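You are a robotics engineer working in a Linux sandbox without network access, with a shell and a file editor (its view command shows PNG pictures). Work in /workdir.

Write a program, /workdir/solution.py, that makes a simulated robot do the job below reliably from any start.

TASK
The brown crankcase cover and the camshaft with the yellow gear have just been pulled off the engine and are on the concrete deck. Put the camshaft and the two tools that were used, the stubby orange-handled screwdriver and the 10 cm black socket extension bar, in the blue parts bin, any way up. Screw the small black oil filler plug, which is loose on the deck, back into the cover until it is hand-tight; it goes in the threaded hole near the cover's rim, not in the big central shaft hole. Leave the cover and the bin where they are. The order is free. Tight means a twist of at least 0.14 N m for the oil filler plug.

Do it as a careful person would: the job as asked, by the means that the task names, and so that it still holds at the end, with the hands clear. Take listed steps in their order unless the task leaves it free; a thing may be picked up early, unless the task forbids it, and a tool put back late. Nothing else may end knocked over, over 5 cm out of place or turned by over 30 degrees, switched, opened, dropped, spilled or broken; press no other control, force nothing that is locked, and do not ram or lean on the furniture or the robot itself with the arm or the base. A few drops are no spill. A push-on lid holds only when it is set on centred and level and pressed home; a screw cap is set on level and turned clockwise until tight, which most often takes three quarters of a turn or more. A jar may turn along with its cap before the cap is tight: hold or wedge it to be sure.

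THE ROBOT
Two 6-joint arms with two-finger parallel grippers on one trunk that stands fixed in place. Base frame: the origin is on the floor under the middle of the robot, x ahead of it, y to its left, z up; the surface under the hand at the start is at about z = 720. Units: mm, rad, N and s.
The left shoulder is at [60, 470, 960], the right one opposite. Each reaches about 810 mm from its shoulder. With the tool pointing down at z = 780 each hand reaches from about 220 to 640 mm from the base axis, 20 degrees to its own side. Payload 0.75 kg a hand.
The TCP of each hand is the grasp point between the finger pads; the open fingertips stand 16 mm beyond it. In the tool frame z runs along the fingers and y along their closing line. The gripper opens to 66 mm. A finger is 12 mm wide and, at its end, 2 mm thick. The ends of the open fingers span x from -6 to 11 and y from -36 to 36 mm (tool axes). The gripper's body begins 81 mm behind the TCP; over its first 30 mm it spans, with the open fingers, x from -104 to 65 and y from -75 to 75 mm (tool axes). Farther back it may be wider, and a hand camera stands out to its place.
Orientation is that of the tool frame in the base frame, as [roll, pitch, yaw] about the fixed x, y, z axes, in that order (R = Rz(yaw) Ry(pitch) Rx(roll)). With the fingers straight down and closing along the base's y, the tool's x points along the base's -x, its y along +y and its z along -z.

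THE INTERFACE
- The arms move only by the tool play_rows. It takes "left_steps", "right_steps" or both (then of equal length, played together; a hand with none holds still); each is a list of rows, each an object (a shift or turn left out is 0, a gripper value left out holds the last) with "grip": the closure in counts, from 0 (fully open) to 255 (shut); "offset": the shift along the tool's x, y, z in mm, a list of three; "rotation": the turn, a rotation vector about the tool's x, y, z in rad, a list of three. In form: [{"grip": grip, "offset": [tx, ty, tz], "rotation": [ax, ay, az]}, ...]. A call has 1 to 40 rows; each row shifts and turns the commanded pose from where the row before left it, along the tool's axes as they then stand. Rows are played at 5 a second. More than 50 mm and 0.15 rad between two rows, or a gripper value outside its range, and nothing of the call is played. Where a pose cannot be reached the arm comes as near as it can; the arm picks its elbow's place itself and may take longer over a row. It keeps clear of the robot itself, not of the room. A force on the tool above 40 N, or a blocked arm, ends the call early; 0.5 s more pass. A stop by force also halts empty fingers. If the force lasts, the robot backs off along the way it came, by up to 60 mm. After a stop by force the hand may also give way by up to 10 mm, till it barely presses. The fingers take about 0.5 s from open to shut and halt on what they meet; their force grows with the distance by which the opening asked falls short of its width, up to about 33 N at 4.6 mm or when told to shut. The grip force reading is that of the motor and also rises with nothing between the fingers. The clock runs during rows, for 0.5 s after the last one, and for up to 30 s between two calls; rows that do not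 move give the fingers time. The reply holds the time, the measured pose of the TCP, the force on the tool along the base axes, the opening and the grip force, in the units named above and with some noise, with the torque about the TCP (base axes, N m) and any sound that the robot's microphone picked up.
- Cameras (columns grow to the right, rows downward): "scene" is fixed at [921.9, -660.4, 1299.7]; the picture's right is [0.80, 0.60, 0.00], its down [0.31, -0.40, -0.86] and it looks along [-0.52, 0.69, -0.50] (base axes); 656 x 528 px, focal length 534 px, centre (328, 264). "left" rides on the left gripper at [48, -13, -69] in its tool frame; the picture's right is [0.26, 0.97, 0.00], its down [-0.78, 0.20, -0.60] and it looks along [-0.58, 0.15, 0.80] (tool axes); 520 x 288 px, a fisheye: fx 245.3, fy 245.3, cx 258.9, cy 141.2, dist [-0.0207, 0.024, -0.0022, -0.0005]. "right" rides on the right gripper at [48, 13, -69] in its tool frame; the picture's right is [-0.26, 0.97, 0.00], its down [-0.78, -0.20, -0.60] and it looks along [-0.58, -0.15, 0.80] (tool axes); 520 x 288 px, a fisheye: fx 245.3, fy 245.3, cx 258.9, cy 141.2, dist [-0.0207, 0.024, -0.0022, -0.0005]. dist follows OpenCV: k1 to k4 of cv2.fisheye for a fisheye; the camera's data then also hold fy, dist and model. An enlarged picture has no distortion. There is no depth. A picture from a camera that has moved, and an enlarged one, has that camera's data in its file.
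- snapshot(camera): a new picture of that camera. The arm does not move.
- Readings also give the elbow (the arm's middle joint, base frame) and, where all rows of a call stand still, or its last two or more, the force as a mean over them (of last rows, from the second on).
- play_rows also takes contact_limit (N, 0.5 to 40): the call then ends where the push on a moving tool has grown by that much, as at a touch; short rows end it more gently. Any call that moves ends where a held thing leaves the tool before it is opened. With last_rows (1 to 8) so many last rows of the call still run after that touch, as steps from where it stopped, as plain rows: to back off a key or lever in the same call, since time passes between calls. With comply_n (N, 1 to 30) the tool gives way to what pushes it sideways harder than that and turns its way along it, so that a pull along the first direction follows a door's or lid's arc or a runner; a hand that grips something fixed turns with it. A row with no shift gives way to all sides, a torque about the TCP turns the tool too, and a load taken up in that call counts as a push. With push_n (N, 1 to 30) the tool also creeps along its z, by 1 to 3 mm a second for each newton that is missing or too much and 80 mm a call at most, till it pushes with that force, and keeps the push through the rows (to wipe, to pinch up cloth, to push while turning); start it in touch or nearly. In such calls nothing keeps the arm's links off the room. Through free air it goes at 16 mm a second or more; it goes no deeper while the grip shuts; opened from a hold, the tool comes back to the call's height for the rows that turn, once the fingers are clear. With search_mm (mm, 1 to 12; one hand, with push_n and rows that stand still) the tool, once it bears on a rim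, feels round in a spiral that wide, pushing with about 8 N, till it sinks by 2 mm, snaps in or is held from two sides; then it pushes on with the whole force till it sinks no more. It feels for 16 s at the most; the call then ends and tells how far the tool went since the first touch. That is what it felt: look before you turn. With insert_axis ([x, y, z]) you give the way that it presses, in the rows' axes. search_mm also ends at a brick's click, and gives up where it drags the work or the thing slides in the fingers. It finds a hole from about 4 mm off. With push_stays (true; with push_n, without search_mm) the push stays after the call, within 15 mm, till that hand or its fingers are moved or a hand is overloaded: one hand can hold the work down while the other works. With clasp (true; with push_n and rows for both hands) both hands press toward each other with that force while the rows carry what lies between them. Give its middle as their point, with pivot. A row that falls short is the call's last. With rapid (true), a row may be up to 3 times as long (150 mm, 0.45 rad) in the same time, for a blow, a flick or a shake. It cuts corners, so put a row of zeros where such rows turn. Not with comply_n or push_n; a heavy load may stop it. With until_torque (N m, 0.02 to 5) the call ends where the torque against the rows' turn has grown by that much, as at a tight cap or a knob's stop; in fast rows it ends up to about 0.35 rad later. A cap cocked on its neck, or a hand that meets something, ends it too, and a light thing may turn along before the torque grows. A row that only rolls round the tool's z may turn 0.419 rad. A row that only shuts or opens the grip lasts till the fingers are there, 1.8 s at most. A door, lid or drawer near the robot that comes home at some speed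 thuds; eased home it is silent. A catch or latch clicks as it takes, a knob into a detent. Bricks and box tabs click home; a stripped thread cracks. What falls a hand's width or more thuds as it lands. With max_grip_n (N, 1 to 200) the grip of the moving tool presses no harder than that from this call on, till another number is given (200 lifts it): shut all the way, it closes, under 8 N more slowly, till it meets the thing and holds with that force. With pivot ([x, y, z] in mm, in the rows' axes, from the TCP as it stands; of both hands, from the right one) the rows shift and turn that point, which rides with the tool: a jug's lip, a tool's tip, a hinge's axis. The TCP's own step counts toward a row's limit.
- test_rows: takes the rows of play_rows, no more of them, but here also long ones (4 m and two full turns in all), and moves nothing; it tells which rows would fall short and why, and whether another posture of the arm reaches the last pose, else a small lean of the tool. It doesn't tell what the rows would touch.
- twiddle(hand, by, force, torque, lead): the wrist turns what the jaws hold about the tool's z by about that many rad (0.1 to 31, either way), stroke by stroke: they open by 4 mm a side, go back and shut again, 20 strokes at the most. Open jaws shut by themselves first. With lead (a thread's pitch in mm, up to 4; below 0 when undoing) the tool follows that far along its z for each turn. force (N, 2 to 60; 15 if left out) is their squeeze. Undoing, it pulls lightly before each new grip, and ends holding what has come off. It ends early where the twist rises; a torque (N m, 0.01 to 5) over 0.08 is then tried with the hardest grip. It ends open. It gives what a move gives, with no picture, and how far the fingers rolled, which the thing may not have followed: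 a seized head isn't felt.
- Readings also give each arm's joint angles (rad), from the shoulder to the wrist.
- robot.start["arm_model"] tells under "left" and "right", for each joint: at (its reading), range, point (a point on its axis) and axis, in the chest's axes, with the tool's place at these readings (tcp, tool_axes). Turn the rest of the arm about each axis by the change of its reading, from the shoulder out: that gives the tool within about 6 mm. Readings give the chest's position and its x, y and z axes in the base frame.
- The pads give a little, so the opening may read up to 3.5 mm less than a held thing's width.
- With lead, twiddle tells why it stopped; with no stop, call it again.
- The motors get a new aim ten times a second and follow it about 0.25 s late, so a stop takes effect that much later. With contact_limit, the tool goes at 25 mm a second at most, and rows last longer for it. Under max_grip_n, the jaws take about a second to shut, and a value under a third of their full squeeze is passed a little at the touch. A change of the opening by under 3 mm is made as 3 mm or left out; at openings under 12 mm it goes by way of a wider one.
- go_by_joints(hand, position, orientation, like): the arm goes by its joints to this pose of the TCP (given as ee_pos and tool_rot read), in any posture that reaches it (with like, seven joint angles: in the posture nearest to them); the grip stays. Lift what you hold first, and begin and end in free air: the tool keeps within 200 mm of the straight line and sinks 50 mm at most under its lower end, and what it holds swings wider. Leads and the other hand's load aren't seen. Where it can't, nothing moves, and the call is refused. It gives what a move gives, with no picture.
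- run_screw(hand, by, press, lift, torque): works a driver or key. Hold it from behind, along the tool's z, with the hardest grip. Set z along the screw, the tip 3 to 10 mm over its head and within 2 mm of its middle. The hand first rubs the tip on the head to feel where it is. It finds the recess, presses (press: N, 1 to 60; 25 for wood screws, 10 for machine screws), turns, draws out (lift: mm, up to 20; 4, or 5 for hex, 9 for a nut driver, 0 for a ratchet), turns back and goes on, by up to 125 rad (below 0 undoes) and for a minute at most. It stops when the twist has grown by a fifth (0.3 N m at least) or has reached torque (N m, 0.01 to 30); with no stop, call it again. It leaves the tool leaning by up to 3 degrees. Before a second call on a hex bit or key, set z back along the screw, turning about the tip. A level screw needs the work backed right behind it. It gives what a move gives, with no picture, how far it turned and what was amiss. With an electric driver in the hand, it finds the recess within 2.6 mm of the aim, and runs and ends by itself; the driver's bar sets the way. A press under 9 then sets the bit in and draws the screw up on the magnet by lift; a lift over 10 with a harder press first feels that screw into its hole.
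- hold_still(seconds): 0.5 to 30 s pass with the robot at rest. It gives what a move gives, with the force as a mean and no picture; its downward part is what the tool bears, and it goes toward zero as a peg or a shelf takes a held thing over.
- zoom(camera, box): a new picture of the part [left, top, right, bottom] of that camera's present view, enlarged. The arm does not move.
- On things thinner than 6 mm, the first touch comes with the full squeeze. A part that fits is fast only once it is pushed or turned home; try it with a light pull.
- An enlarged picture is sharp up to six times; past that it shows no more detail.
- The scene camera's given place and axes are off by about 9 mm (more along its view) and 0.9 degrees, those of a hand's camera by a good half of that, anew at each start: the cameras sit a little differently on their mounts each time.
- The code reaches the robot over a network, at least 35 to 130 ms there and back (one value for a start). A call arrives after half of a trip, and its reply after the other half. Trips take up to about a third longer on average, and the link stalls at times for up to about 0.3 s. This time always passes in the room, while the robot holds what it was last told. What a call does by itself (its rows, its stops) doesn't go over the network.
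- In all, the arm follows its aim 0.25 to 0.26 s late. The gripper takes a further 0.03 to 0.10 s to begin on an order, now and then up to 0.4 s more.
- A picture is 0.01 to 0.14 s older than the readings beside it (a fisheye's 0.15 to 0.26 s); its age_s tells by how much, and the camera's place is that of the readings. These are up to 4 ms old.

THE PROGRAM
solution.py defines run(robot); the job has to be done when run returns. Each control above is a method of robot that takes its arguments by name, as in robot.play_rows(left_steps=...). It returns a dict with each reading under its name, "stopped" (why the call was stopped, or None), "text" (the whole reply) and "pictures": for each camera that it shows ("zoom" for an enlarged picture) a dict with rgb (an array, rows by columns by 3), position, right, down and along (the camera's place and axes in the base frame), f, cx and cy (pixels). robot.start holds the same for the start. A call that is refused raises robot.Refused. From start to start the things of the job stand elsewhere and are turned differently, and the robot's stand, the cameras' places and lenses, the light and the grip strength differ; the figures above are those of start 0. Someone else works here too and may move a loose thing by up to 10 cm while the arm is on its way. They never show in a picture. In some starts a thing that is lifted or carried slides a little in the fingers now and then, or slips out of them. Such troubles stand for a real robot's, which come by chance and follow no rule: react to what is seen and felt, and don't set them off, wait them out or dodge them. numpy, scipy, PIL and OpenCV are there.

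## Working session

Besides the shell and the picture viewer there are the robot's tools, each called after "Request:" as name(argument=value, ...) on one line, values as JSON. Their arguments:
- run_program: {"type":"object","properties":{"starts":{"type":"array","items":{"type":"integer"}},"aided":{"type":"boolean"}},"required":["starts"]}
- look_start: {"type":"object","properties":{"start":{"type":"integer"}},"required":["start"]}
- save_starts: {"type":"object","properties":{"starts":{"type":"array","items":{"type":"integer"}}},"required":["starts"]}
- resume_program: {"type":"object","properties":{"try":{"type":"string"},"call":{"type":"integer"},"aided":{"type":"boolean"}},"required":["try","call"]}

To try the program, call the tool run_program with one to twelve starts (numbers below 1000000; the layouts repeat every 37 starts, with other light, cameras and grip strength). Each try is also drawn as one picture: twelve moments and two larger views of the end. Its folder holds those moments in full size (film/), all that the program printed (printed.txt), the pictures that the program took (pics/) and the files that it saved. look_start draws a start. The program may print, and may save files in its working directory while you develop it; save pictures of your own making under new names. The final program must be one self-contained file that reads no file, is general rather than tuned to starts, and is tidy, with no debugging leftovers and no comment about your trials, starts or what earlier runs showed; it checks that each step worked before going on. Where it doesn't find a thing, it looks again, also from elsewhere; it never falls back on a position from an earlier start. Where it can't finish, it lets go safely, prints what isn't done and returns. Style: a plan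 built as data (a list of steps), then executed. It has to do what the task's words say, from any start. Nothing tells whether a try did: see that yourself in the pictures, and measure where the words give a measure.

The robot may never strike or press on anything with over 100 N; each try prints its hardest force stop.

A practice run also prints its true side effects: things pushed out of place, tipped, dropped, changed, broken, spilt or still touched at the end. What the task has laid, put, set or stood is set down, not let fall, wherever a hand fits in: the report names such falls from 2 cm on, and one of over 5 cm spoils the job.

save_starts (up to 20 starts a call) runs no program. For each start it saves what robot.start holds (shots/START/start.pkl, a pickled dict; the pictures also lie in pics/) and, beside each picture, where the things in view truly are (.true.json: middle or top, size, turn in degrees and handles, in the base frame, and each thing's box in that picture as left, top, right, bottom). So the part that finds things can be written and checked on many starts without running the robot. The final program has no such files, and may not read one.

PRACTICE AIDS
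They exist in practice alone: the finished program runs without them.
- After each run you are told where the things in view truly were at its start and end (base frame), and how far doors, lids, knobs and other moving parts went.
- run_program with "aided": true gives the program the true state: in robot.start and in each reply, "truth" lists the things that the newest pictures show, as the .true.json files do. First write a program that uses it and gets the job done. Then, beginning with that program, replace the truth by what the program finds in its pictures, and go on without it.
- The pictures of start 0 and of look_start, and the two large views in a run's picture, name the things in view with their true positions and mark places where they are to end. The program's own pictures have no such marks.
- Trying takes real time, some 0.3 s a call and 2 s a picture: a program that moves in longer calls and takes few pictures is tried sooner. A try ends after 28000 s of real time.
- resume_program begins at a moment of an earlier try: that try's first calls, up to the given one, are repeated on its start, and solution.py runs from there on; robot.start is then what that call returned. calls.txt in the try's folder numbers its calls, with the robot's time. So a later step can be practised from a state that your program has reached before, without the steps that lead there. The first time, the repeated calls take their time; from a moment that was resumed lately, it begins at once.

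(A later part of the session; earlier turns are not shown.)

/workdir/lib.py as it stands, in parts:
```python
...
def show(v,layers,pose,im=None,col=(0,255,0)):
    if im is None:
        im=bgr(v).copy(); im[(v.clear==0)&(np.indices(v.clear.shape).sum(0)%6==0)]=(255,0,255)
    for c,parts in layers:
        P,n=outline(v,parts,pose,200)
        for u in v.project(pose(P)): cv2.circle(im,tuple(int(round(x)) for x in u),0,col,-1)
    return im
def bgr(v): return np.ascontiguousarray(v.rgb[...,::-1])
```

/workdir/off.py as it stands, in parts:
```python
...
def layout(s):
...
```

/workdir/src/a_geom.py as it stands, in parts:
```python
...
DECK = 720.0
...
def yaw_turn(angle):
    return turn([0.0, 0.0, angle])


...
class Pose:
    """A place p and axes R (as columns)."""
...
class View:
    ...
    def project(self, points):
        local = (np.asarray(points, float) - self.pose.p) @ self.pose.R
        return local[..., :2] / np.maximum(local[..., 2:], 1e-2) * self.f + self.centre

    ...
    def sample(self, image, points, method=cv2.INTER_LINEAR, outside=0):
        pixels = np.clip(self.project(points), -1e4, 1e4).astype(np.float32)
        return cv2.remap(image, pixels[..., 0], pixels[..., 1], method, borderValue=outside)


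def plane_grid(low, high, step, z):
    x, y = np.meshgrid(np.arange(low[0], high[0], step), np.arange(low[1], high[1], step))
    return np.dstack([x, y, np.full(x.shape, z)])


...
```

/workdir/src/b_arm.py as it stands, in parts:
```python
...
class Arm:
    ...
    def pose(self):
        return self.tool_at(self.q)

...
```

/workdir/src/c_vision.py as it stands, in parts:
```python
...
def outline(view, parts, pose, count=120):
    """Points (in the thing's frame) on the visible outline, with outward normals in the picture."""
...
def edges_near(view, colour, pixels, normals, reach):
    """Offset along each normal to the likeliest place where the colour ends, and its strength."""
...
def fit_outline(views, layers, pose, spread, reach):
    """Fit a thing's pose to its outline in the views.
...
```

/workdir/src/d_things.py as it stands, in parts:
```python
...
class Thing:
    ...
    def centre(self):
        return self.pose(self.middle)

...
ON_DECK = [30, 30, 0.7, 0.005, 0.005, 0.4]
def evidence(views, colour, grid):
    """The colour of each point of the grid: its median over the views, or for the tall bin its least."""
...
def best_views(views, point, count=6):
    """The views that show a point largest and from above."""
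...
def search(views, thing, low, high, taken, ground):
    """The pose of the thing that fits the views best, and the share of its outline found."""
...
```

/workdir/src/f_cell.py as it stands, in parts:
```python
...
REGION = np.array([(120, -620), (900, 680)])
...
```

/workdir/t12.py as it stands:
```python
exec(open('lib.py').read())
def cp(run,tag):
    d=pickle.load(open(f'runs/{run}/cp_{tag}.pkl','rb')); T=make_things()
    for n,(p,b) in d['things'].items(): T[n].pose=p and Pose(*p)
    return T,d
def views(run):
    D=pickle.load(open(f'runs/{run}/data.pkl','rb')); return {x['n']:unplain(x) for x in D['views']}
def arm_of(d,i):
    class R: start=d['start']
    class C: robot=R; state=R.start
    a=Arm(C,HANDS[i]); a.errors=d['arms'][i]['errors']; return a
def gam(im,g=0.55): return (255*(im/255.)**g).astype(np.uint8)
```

```bash
cd /workdir
for r in 17 29; do echo == $r; cut -c1-150 runs/017_start$r/log.txt | head -64; done
```

```text
== 17
[45 43s] recognise cover 0.76 [ 323.3 -335.7  748.8] ground 0.0
[45 43s] recognise bin 0.91 [ 659.9 -141.6  782.3] ground 0.0
[45 43s] recognise camshaft 0.8 [376.   23.4 793. ] ground 0.0
[45 43s] recognise screwdriver 0.65 [475.3 145.2 734. ] ground 0.0
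[45 43s] recognise bar 0.93 [286.8 -79.5 726.5] ground 0.0
[45 43s] recognise plug 0.87 [ 249.1 -526.   738.4] ground 0.0
[45 43s] STEP survey the deck None
[50 82s] confirm bar 0.82 3.7
[57 91s] at grasp right [1.3 1.7 1.3] lean 15.0
[61 95s] held bar 0.26 slid 29.9 w 9.0 [-14.9  -0.3  34.3]
[65 107s] confirm bin 0.74 2.6
[69 119s] held bar 0.42 slid 42.1 w 9.0 [-11.4  -0.3  32. ]
[71 124s] at place [ 0.7 -0.1  0.6] lean 35.0 foot, middle 7.0 46.0
[81 144s] recognise bar 1.0 [ 689.8 -203.6  730.6] ground 4.0
[81 144s] STEP put the extension bar in the bin None
[86 180s] confirm screwdriver 0.77 1.0
[90 185s] at grasp left [-0.4  0.9 -0.6] lean 14.0
[94 190s] held screwdriver 0.77 slid 1.9 w 26.5 [22.9  0.1 10.8]
[97 199s] held screwdriver 0.68 slid 3.5 w 25.8 [22.8  0.4 11.7]
[99 202s] at place [0.5 0.  1.6] lean 39.0 foot, middle 0.0 14.0
[112 223s] recognise screwdriver 0.2 [ 394.  -129.3  733.8] ground 0.0
[118 237s] recognise screwdriver 0.0 None ground 4.0
[163 284s] recognise screwdriver 0.55 [ 382.9 -113.1  734.4] ground 0.0
[188 311s] recognise screwdriver 0.55 [ 382.9 -113.1  734.4] ground 0.0
[188 311s] TROUBLE the screwdriver was not found
[193 330s] confirm screwdriver 0.57 5.3
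[193 330s] TROUBLE the screwdriver is no longer where it was
[206 357s] recognise screwdriver 0.55 [ 382.7 -113.   733.5] ground 0.0
[213 374s] recognise screwdriver 0.0 None ground 4.0
[258 419s] recognise screwdriver 0.29 [ 382.9 -113.8  733. ] ground 0.0
[283 446s] recognise screwdriver 0.29 [ 382.9 -113.8  733. ] ground 0.0
[283 446s] TROUBLE the screwdriver was not found
[294 478s] recognise screwdriver 0.56 [ 382.7 -113.   733.1] ground 0.0
[301 494s] recognise screwdriver 0.0 None ground 4.0
[346 542s] recognise screwdriver 0.29 [ 383.  -113.7  732.8] ground 0.0
[371 570s] recognise screwdriver 0.29 [ 383.  -113.7  732.8] ground 0.0
[371 570s] TROUBLE the screwdriver was not found
[382 601s] recognise screwdriver 0.55 [ 382.8 -112.9  733.2] ground 0.0
[389 618s] recognise screwdriver 0.0 None ground 4.0
[434 666s] recognise screwdriver 0.29 [ 383.  -113.9  733.1] ground 0.0
[459 693s] recognise screwdriver 0.29 [ 383.  -113.9  733.1] ground 0.0
[459 693s] TROUBLE the screwdriver was not found
[459 693s] STEP put the screwdriver in the bin None
[464 711s] confirm camshaft 0.71 2.3
[468 716s] at grasp right [-0.  -0.4 -0.1] lean 42.0
[472 720s] held camshaft 0.69 slid 2.8 w 13.0 [ 91.1   0.1 105.4]
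[475 727s] confirm bin 0.0 0.0
[484 746s] recognise bin 0.55 [ 712.7 -172.4  782.8] ground 0.0
[487 755s] held camshaft 0.6 slid 3.7 w 13.0 [ 87.9   0.4 107.3]
[490 761s] at place [-0.1 -0.4  0.2] lean 41.0 foot, middle 0.0 74.0
[500 782s] recognise camshaft 0.72 [ 677.9 -174.5  797.2] ground 4.0
[500 782s] STEP put the camshaft in the bin None
[500 782s] TROUBLE no hand can take the plug where it lies
[500 782s] TROUBLE no hand can take the plug where it lies
[500 782s] TROUBLE no hand can take the plug where it lies
[500 782s] TROUBLE no hand can take the plug where it lies
[500 782s] TROUBLE no hand can take the plug where it lies
[500 782s] STEP set the filler plug in its hole None
[500 782s] TROUBLE no hand can take the plug where it lies
[500 782s] TROUBLE no hand can take the plug where it lies
[500 782s] TROUBLE no hand can take the plug where it lies
[500 782s] TROUBLE no hand can take the plug where it lies
[500 782s] TROUBLE no hand can take the plug where it lies
[500 782s] STEP screw the filler plug tight None
== 29
[45 39s] recognise cover 0.91 [556.2  16.7 748.6] ground 0.0
[45 39s] recognise bin 0.86 [609.4 342.8 782.8] ground 0.0
[45 39s] recognise camshaft 0.83 [384.1 384.3 792.9] ground 0.0
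[45 39s] recognise screwdriver 0.81 [281.4 518.9 733.6] ground 0.0
[45 39s] recognise bar 0.44 [276.8 122.6 726. ] ground 0.0
[45 39s] recognise plug 0.99 [ 548.  -193.   738.1] ground 0.0
[70 91s] recognise bar 0.44 [276.8 122.6 726. ] ground 0.0
[70 91s] STEP survey the deck None
[77 110s] recognise bar 0.46 [568.9 256.1 730.6] ground 4.0
[122 152s] recognise bar 0.51 [277.2 122.6 726.4] ground 0.0
[147 176s] recognise bar 0.35 [202.5 662.2 726.3] ground 0.0
[147 176s] TROUBLE the bar was not found
[154 195s] recognise bar 0.47 [568.8 255.8 730.6] ground 4.0
[199 237s] recognise bar 0.55 [262.5 116.2 726.4] ground 0.0
[224 260s] recognise bar 0.39 [898.9 459.  726.6] ground 0.0
[224 260s] TROUBLE the bar was not found
[231 279s] recognise bar 0.46 [567.1 255.6 730.6] ground 4.0
[276 321s] recognise bar 0.23 [823.  672.8 726.6] ground 0.0
[301 344s] recognise bar 0.35 [202.6 657.3 726.2] ground 0.0
[301 344s] TROUBLE the bar was not found
[308 362s] recognise bar 0.5 [567.6 255.4 730.6] ground 4.0
[353 404s] recognise bar 0.5 [277.1 122.6 726.4] ground 0.0
[378 428s] recognise bar 0.37 [898.5 459.6 726.6] ground 0.0
[378 428s] TROUBLE the bar was not found
[385 446s] recognise bar 0.46 [569.6 256.3 730.6] ground 4.0
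[430 488s] recognise bar 0.22 [818.5 669.2 726.6] ground 0.0
[455 512s] recognise bar 0.37 [202.5 661.5 726.3] ground 0.0
[455 512s] TROUBLE the bar was not found
[455 512s] STEP put the extension bar in the bin None
[461 535s] confirm screwdriver 0.74 0.5
[464 539s] at grasp left [-1.1 -0.  -0.7] lean 19.0
[468 543s] held screwdriver 0.77 slid 1.6 w 26.3 [-2.6 -0.3  8.6]
[471 550s] confirm bin 0.82 2.0
[474 554s] held screwdriver 0.4 slid 0.6 w 26.3 [-2.7 -0.4  8.9]
[476 559s] at place [ 0.5  0.8 -1.4] lean 11.0 foot, middle 0.0 29.0
[486 577s] recognise screwdriver 0.17 [587.1 308.5 737.6] ground 4.0
[511 600s] recognise screwdriver 0.27 [ 515.6 -166.3  734.1] ground 0.0
[511 600s] STEP put the screwdriver in the bin None
[516 612s] confirm camshaft 0.76 1.0
[519 616s] at grasp left [1.1 0.1 0.2] lean 21.0
[523 619s] held camshaft 0.77 slid 3.8 w 13.1 [ 52.9   1.3 127.7]
[526 627s] confirm bin 0.88 1.1
[529 634s] held camshaft 0.82 slid 0.7 w 13.1 [ 53.3   1.1 127.2]
[534 642s] at place [-0.2 -0.4  0.7] lean 22.0 foot, middle 0.0 74.0
[544 659s] recognise camshaft 0.92 [631.5 354.4 797.5] ground 4.0
[544 659s] STEP put the camshaft in the bin None
[549 676s] confirm plug 0.92 1.2
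[555 683s] at grasp right [-0.   0.9 -0.4] lean 48.0
[559 686s] held plug 1.0 slid 1.1 w 5.8 [23.4 -0.6 27.2]
[563 699s] held plug 1.0 slid 0.6 w 5.8 [23.4  0.1 27.2]
[565 702s] at place [0.5 1.4 1.2] lean 49.0 foot, middle 0.0 18.0
[578 725s] recognise plug 0.8 [ 522.1 -105.2  738.4] ground 0.0
[582 741s] confirm plug 0.53 0.4
[582 741s] TROUBLE the plug is no longer where it was
[595 770s] recognise plug 0.79 [ 521.9 -105.2  738. ] ground 0.0
[599 789s] confirm plug 0.52 0.9
[599 789s] TROUBLE the plug is no longer where it was
[612 818s] recognise plug 0.79 [ 522.  -105.3  738.4] ground 0.0
[616 836s] confirm plug 0.47 0.9
[616 836s] TROUBLE the plug is no longer where it was
[629 865s] recognise plug 0.8 [ 522.1 -105.2  738.3] ground 0.0
[633 883s] confirm plug 0.46 0.8
[633 883s] TROUBLE the plug is no longer where it was
[646 912s] recognise plug 0.8 [ 522.1 -105.2  738.2] ground 0.0
```

```bash
cd /workdir && export OMP_NUM_THREADS=1 OPENBLAS_NUM_THREADS=1 && cat > t13.py <<'E'
exec(open('t12.py').read())
ims=[]
def crop(v,t,im):
    c=v.project(t.centre); r=1.5*t.radius*v.f/np.linalg.norm(v.pose.p-t.centre)
    M=np.array([[200/r,0,200-200/r*c[0]],[0,200/r,200-200/r*c[1]]]); return cv2.warpAffine(im,M,(400,400))
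T,d=cp('017_start17',2); V=views('017_start17'); t=T['screwdriver']; print(t.pose.p,t.pose.R)
for k in [k for k in V if 195<k<207][:3]+[193]: ims.append(crop(V[k],t,show(V[k],t.layers,t.pose)))
T,d=cp('017_start29',5); V=views('017_start29'); t=T['plug']; print([k for k in V if 565<k<600])
for k in (578,582,599): ims.append(crop(V[k],t,gam(show(V[k],t.layers,t.pose))))
T,d=cp('017_start0',0); V0=views('017_start0'); t=T['bar']; ims.append(crop(V0[50],t,show(V0[50],t.layers,t.pose)))
t=T['bar']; t.pose=Pose([267,118,720],yaw_turn(0.5))@t.rests[0]
for v in best_views([V[k] for k in V if k<71],t.centre,4): ims.append(crop(v,t,show(v,[],t.pose)))
cv2.imwrite('v/a.png',np.vstack([np.hstack(ims[i:i+4]) for i in (0,4,8)]))
E
python3 t13.py
```

```text
[ 380.9 -121.1  733.7] [[ 0.  -0.6  0.8]
 [ 0.   0.8  0.6]
 [-1.   0.   0. ]]
[572, 575, 578, 582, 588, 591, 595, 599]
```

View /workdir/v/a.png

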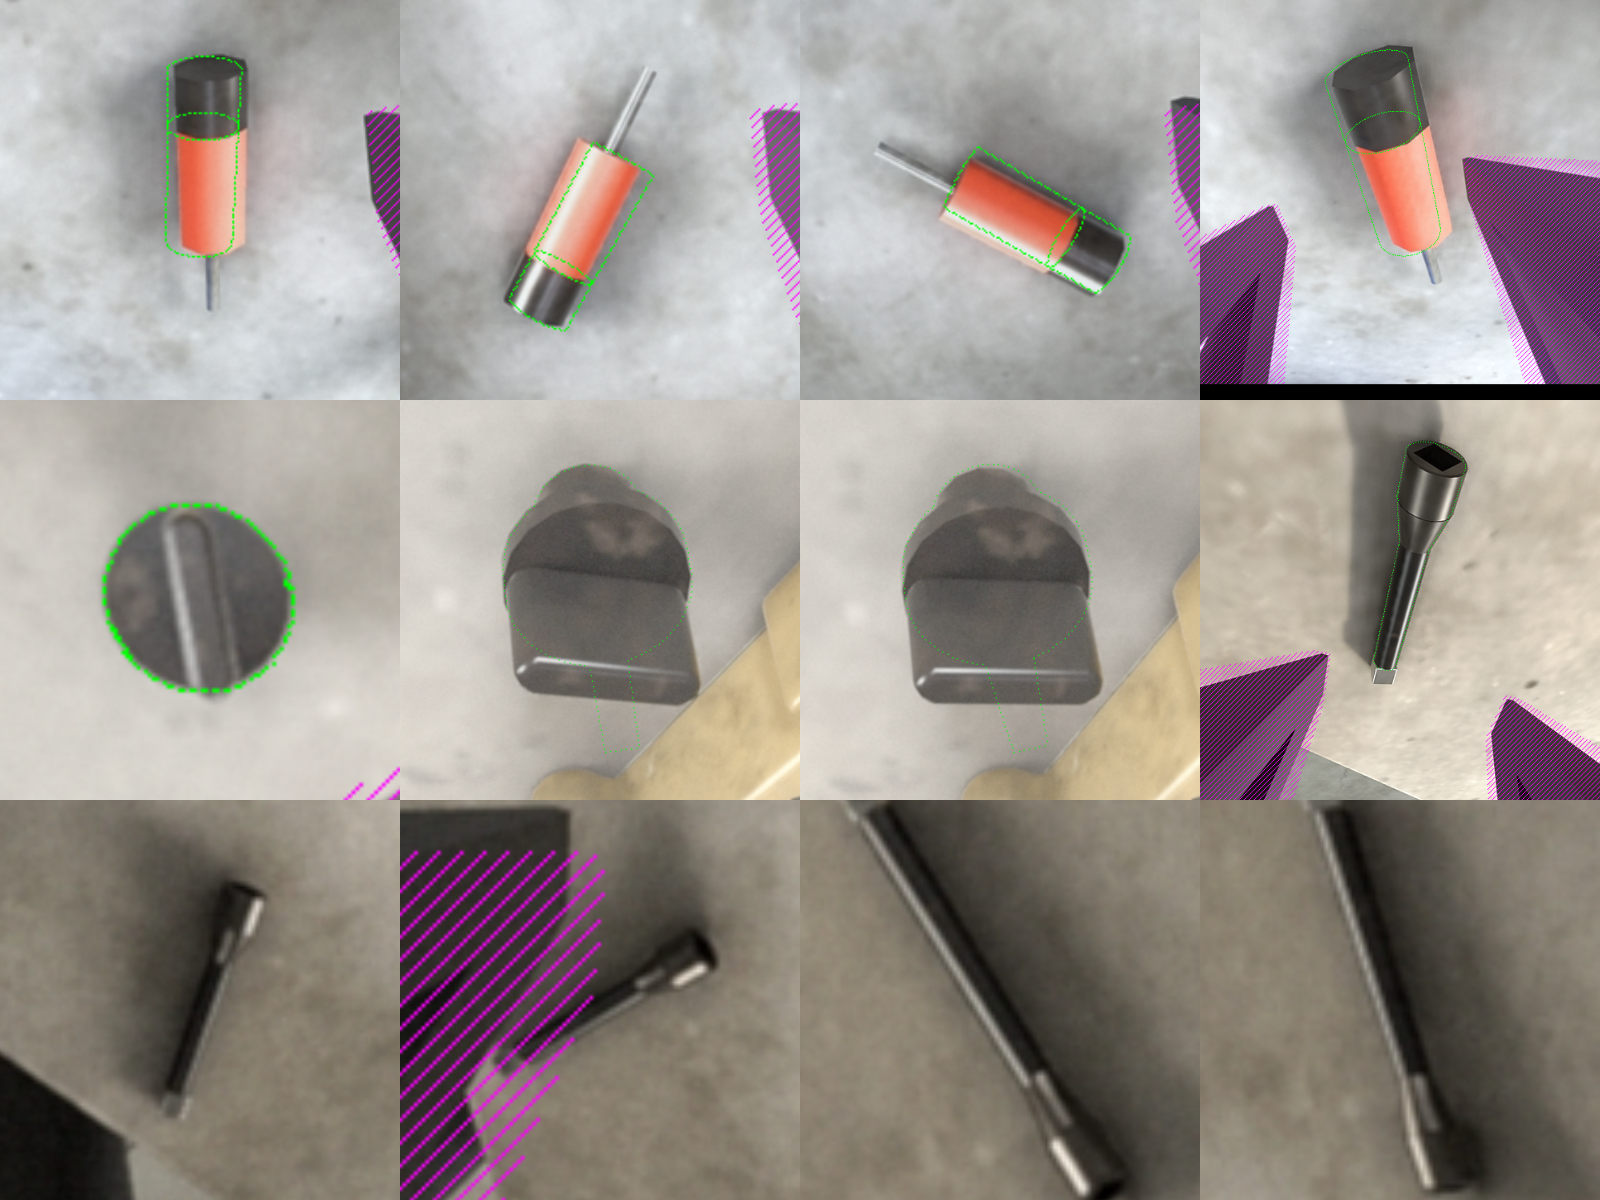

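```bash
cd /workdir && export OMP_NUM_THREADS=1 OPENBLAS_NUM_THREADS=1 && cat >> t12.py <<'E'
def crop(v,c,rad,im,n=400):
    r=1.3*rad*v.f/np.linalg.norm(v.pose.p-c); c=v.project(c); k=n/2/r
    M=np.array([[k,0,n/2-k*c[0]],[0,k,n/2-k*c[1]]]); return cv2.warpAffine(im,M,(n,n),flags=cv2.INTER_CUBIC),M
def dbg(v,t,pose,g=0.7,n=400):
    im,M=crop(v,pose(t.middle),t.radius,gam(bgr(v),g),n)
    for c,parts in t.layers:
        P,nn=outline(v,parts,pose)
        if len(P)<2: continue
        px=v.project(pose(P)); sc=v.f/np.mean((pose(P)-v.pose.p)@v.pose.R[:,2]); off,st=edges_near(v,c,px,nn,max(3.5,1.5*sc))
        ok=(st>0.2)&(np.abs(off)<max(1.5,1.2*sc))
        for u,o,s in zip(px@M[:,:2].T+M[:,2],ok,st): cv2.circle(im,tuple(int(round(x)) for x in u),1,(0,255,0) if o else (0,255,255) if s>0.2 else (0,0,255),-1)
    return im
def grid(ims,c,f='v/a.png'):
    ims=ims+[0*ims[0]]*(-len(ims)%c); cv2.imwrite(f,np.vstack([np.hstack(ims[i:i+c]) for i in range(0,len(ims),c)]))
E
cat > t13.py <<'E'
exec(open('t12.py').read())
ims=[]
T,d=cp('017_start0',0); V=views('017_start0'); t=T['bar']
p,s=fit_outline([V[50]],t.layers,t.pose,ON_DECK,5); print(s); ims.append(dbg(V[50],t,p))
T,d=cp('017_start17',0); V=views('017_start17'); t=T['bar']
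p,s=fit_outline([V[50]],t.layers,t.pose,ON_DECK,5); print(s); ims.append(dbg(V[50],t,p))
ims+=[cv2.resize(gam(bgr(V[k]),.7),(400,400)) for k in (61,69)]
T,d=cp('017_start29',0); V=views('017_start29'); t=T['bar']
SV=[V[k] for k in V if k<71]
p,s=search(SV,t,*REGION,[],0); print(p(t.middle),s)
ims+=[dbg(v,t,p) for v in best_views(SV,p(t.middle),4)]
best=max((fit_outline(best_views(SV,np.array([267,118,726])),t.layers,Pose([267,118,720],yaw_turn(y))@t.rests[0],ON_DECK,6) for y in np.arange(0,6.3,.15)),key=lambda f:f[1]); p=best[0]; print(p(t.middle),best[1])
ims+=[dbg(v,t,p) for v in best_views(SV,p(t.middle),4)]
grid(ims,4)
E
python3 t13.py
```

```text
0.5735294117647058
0.823943661971831
[902.5 441.9 726.5] 0.3930635838150289
[262.4 116.5 725.9] 0.46353322528363045
```

View /workdir/v/a.png

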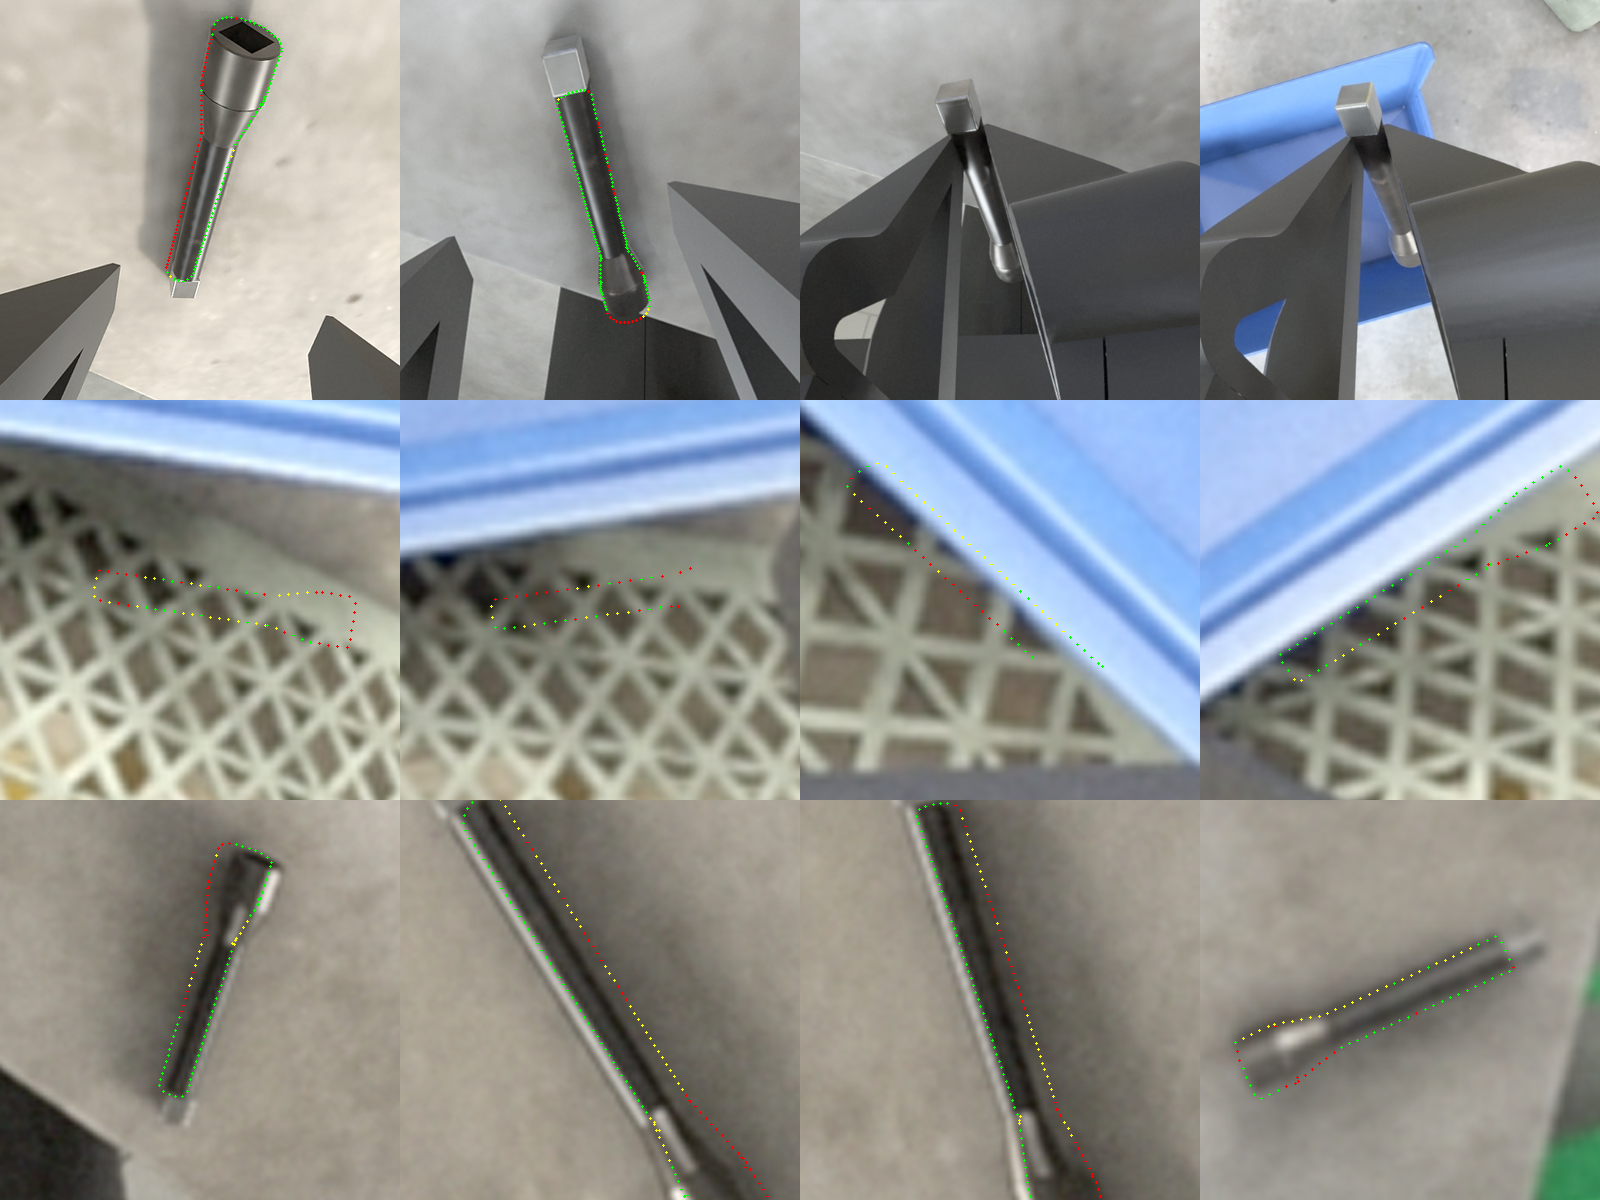

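```bash
cd /workdir && export OMP_NUM_THREADS=1 OPENBLAS_NUM_THREADS=1 && cat > t13.py <<'E'
exec(open('t12.py').read())
import json
exec(open('off.py').read().split("lean=lambda")[0].split("\n",1)[1])
V=views('017_start29'); g=plane_grid(REGION[0],REGION[1],2,DECK+5)
def cover_map(vs):
    n=0
    for v in vs:
        ray=v.pose.p-g; d=np.linalg.norm(ray,axis=-1)
        n=n+((ray[...,2]/d>0.6)&(v.sample(v.clear,g,cv2.INTER_NEAREST)>0))
    return n
ims=[]
for vs in ([V[k] for k in V if k<46],[V[k] for k in V if k<71]):
    n=cover_map(vs); im=cv2.applyColorMap(np.clip(n*32,0,255).astype(np.uint8),cv2.COLORMAP_JET)
    for s in range(37):
        A,T=layout(s)
        for nm,c in (('bar',(0,0,0)),('screwdriver',(0,120,255)),('camshaft',(0,255,255)),('plug',(255,255,255)),('bin',(255,0,255))):
            cv2.circle(im,tuple(int(x) for x in (T[nm].centre[:2]-REGION[0])/2),3,c,-1)
    ims.append(im)
SV=[V[k] for k in V if k<46]
e=evidence(SV,'dark',g); ims.append(cv2.cvtColor(np.clip(e*170,0,255).astype(np.uint8),cv2.COLOR_GRAY2BGR))
cv2.imwrite('v/a.png',np.hstack(ims)); print([ (round(v.f),) for v in SV[:3]])
E
python3 t13.py
```

```text
[(244,), (244,), (244,)]
```

View /workdir/v/a.png

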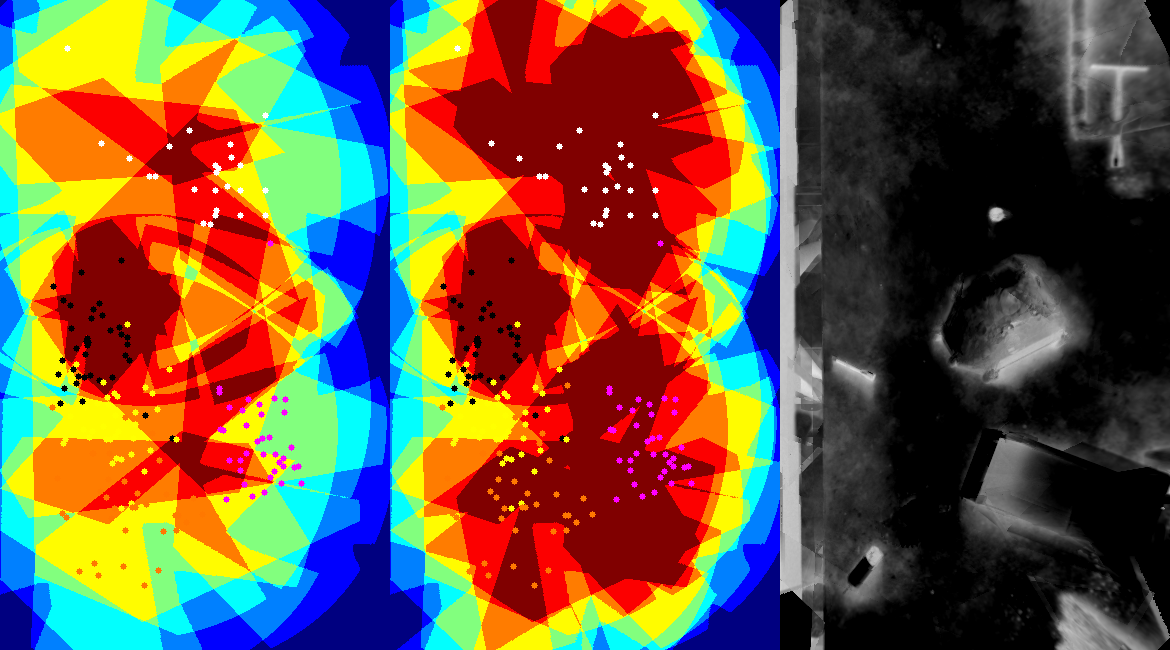

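```bash
cd /workdir && export OMP_NUM_THREADS=1 OPENBLAS_NUM_THREADS=1 && cat > t13.py <<'E'
exec(open('t12.py').read())
ims=[]
for run,ks in (('017_start1',(97,100,153,156)),('017_start29',(483,486,541,544)),('017_start17',(475,478,481,484))):
    V=views(run); near=lambda k:min(V,key=lambda n:abs(n-k))
    ims+=[cv2.resize(bgr(V[near(k)]),(400,400),interpolation=cv2.INTER_AREA) for k in ks]
grid(ims,4)
E
python3 t13.py
```

```text
(no output)
```

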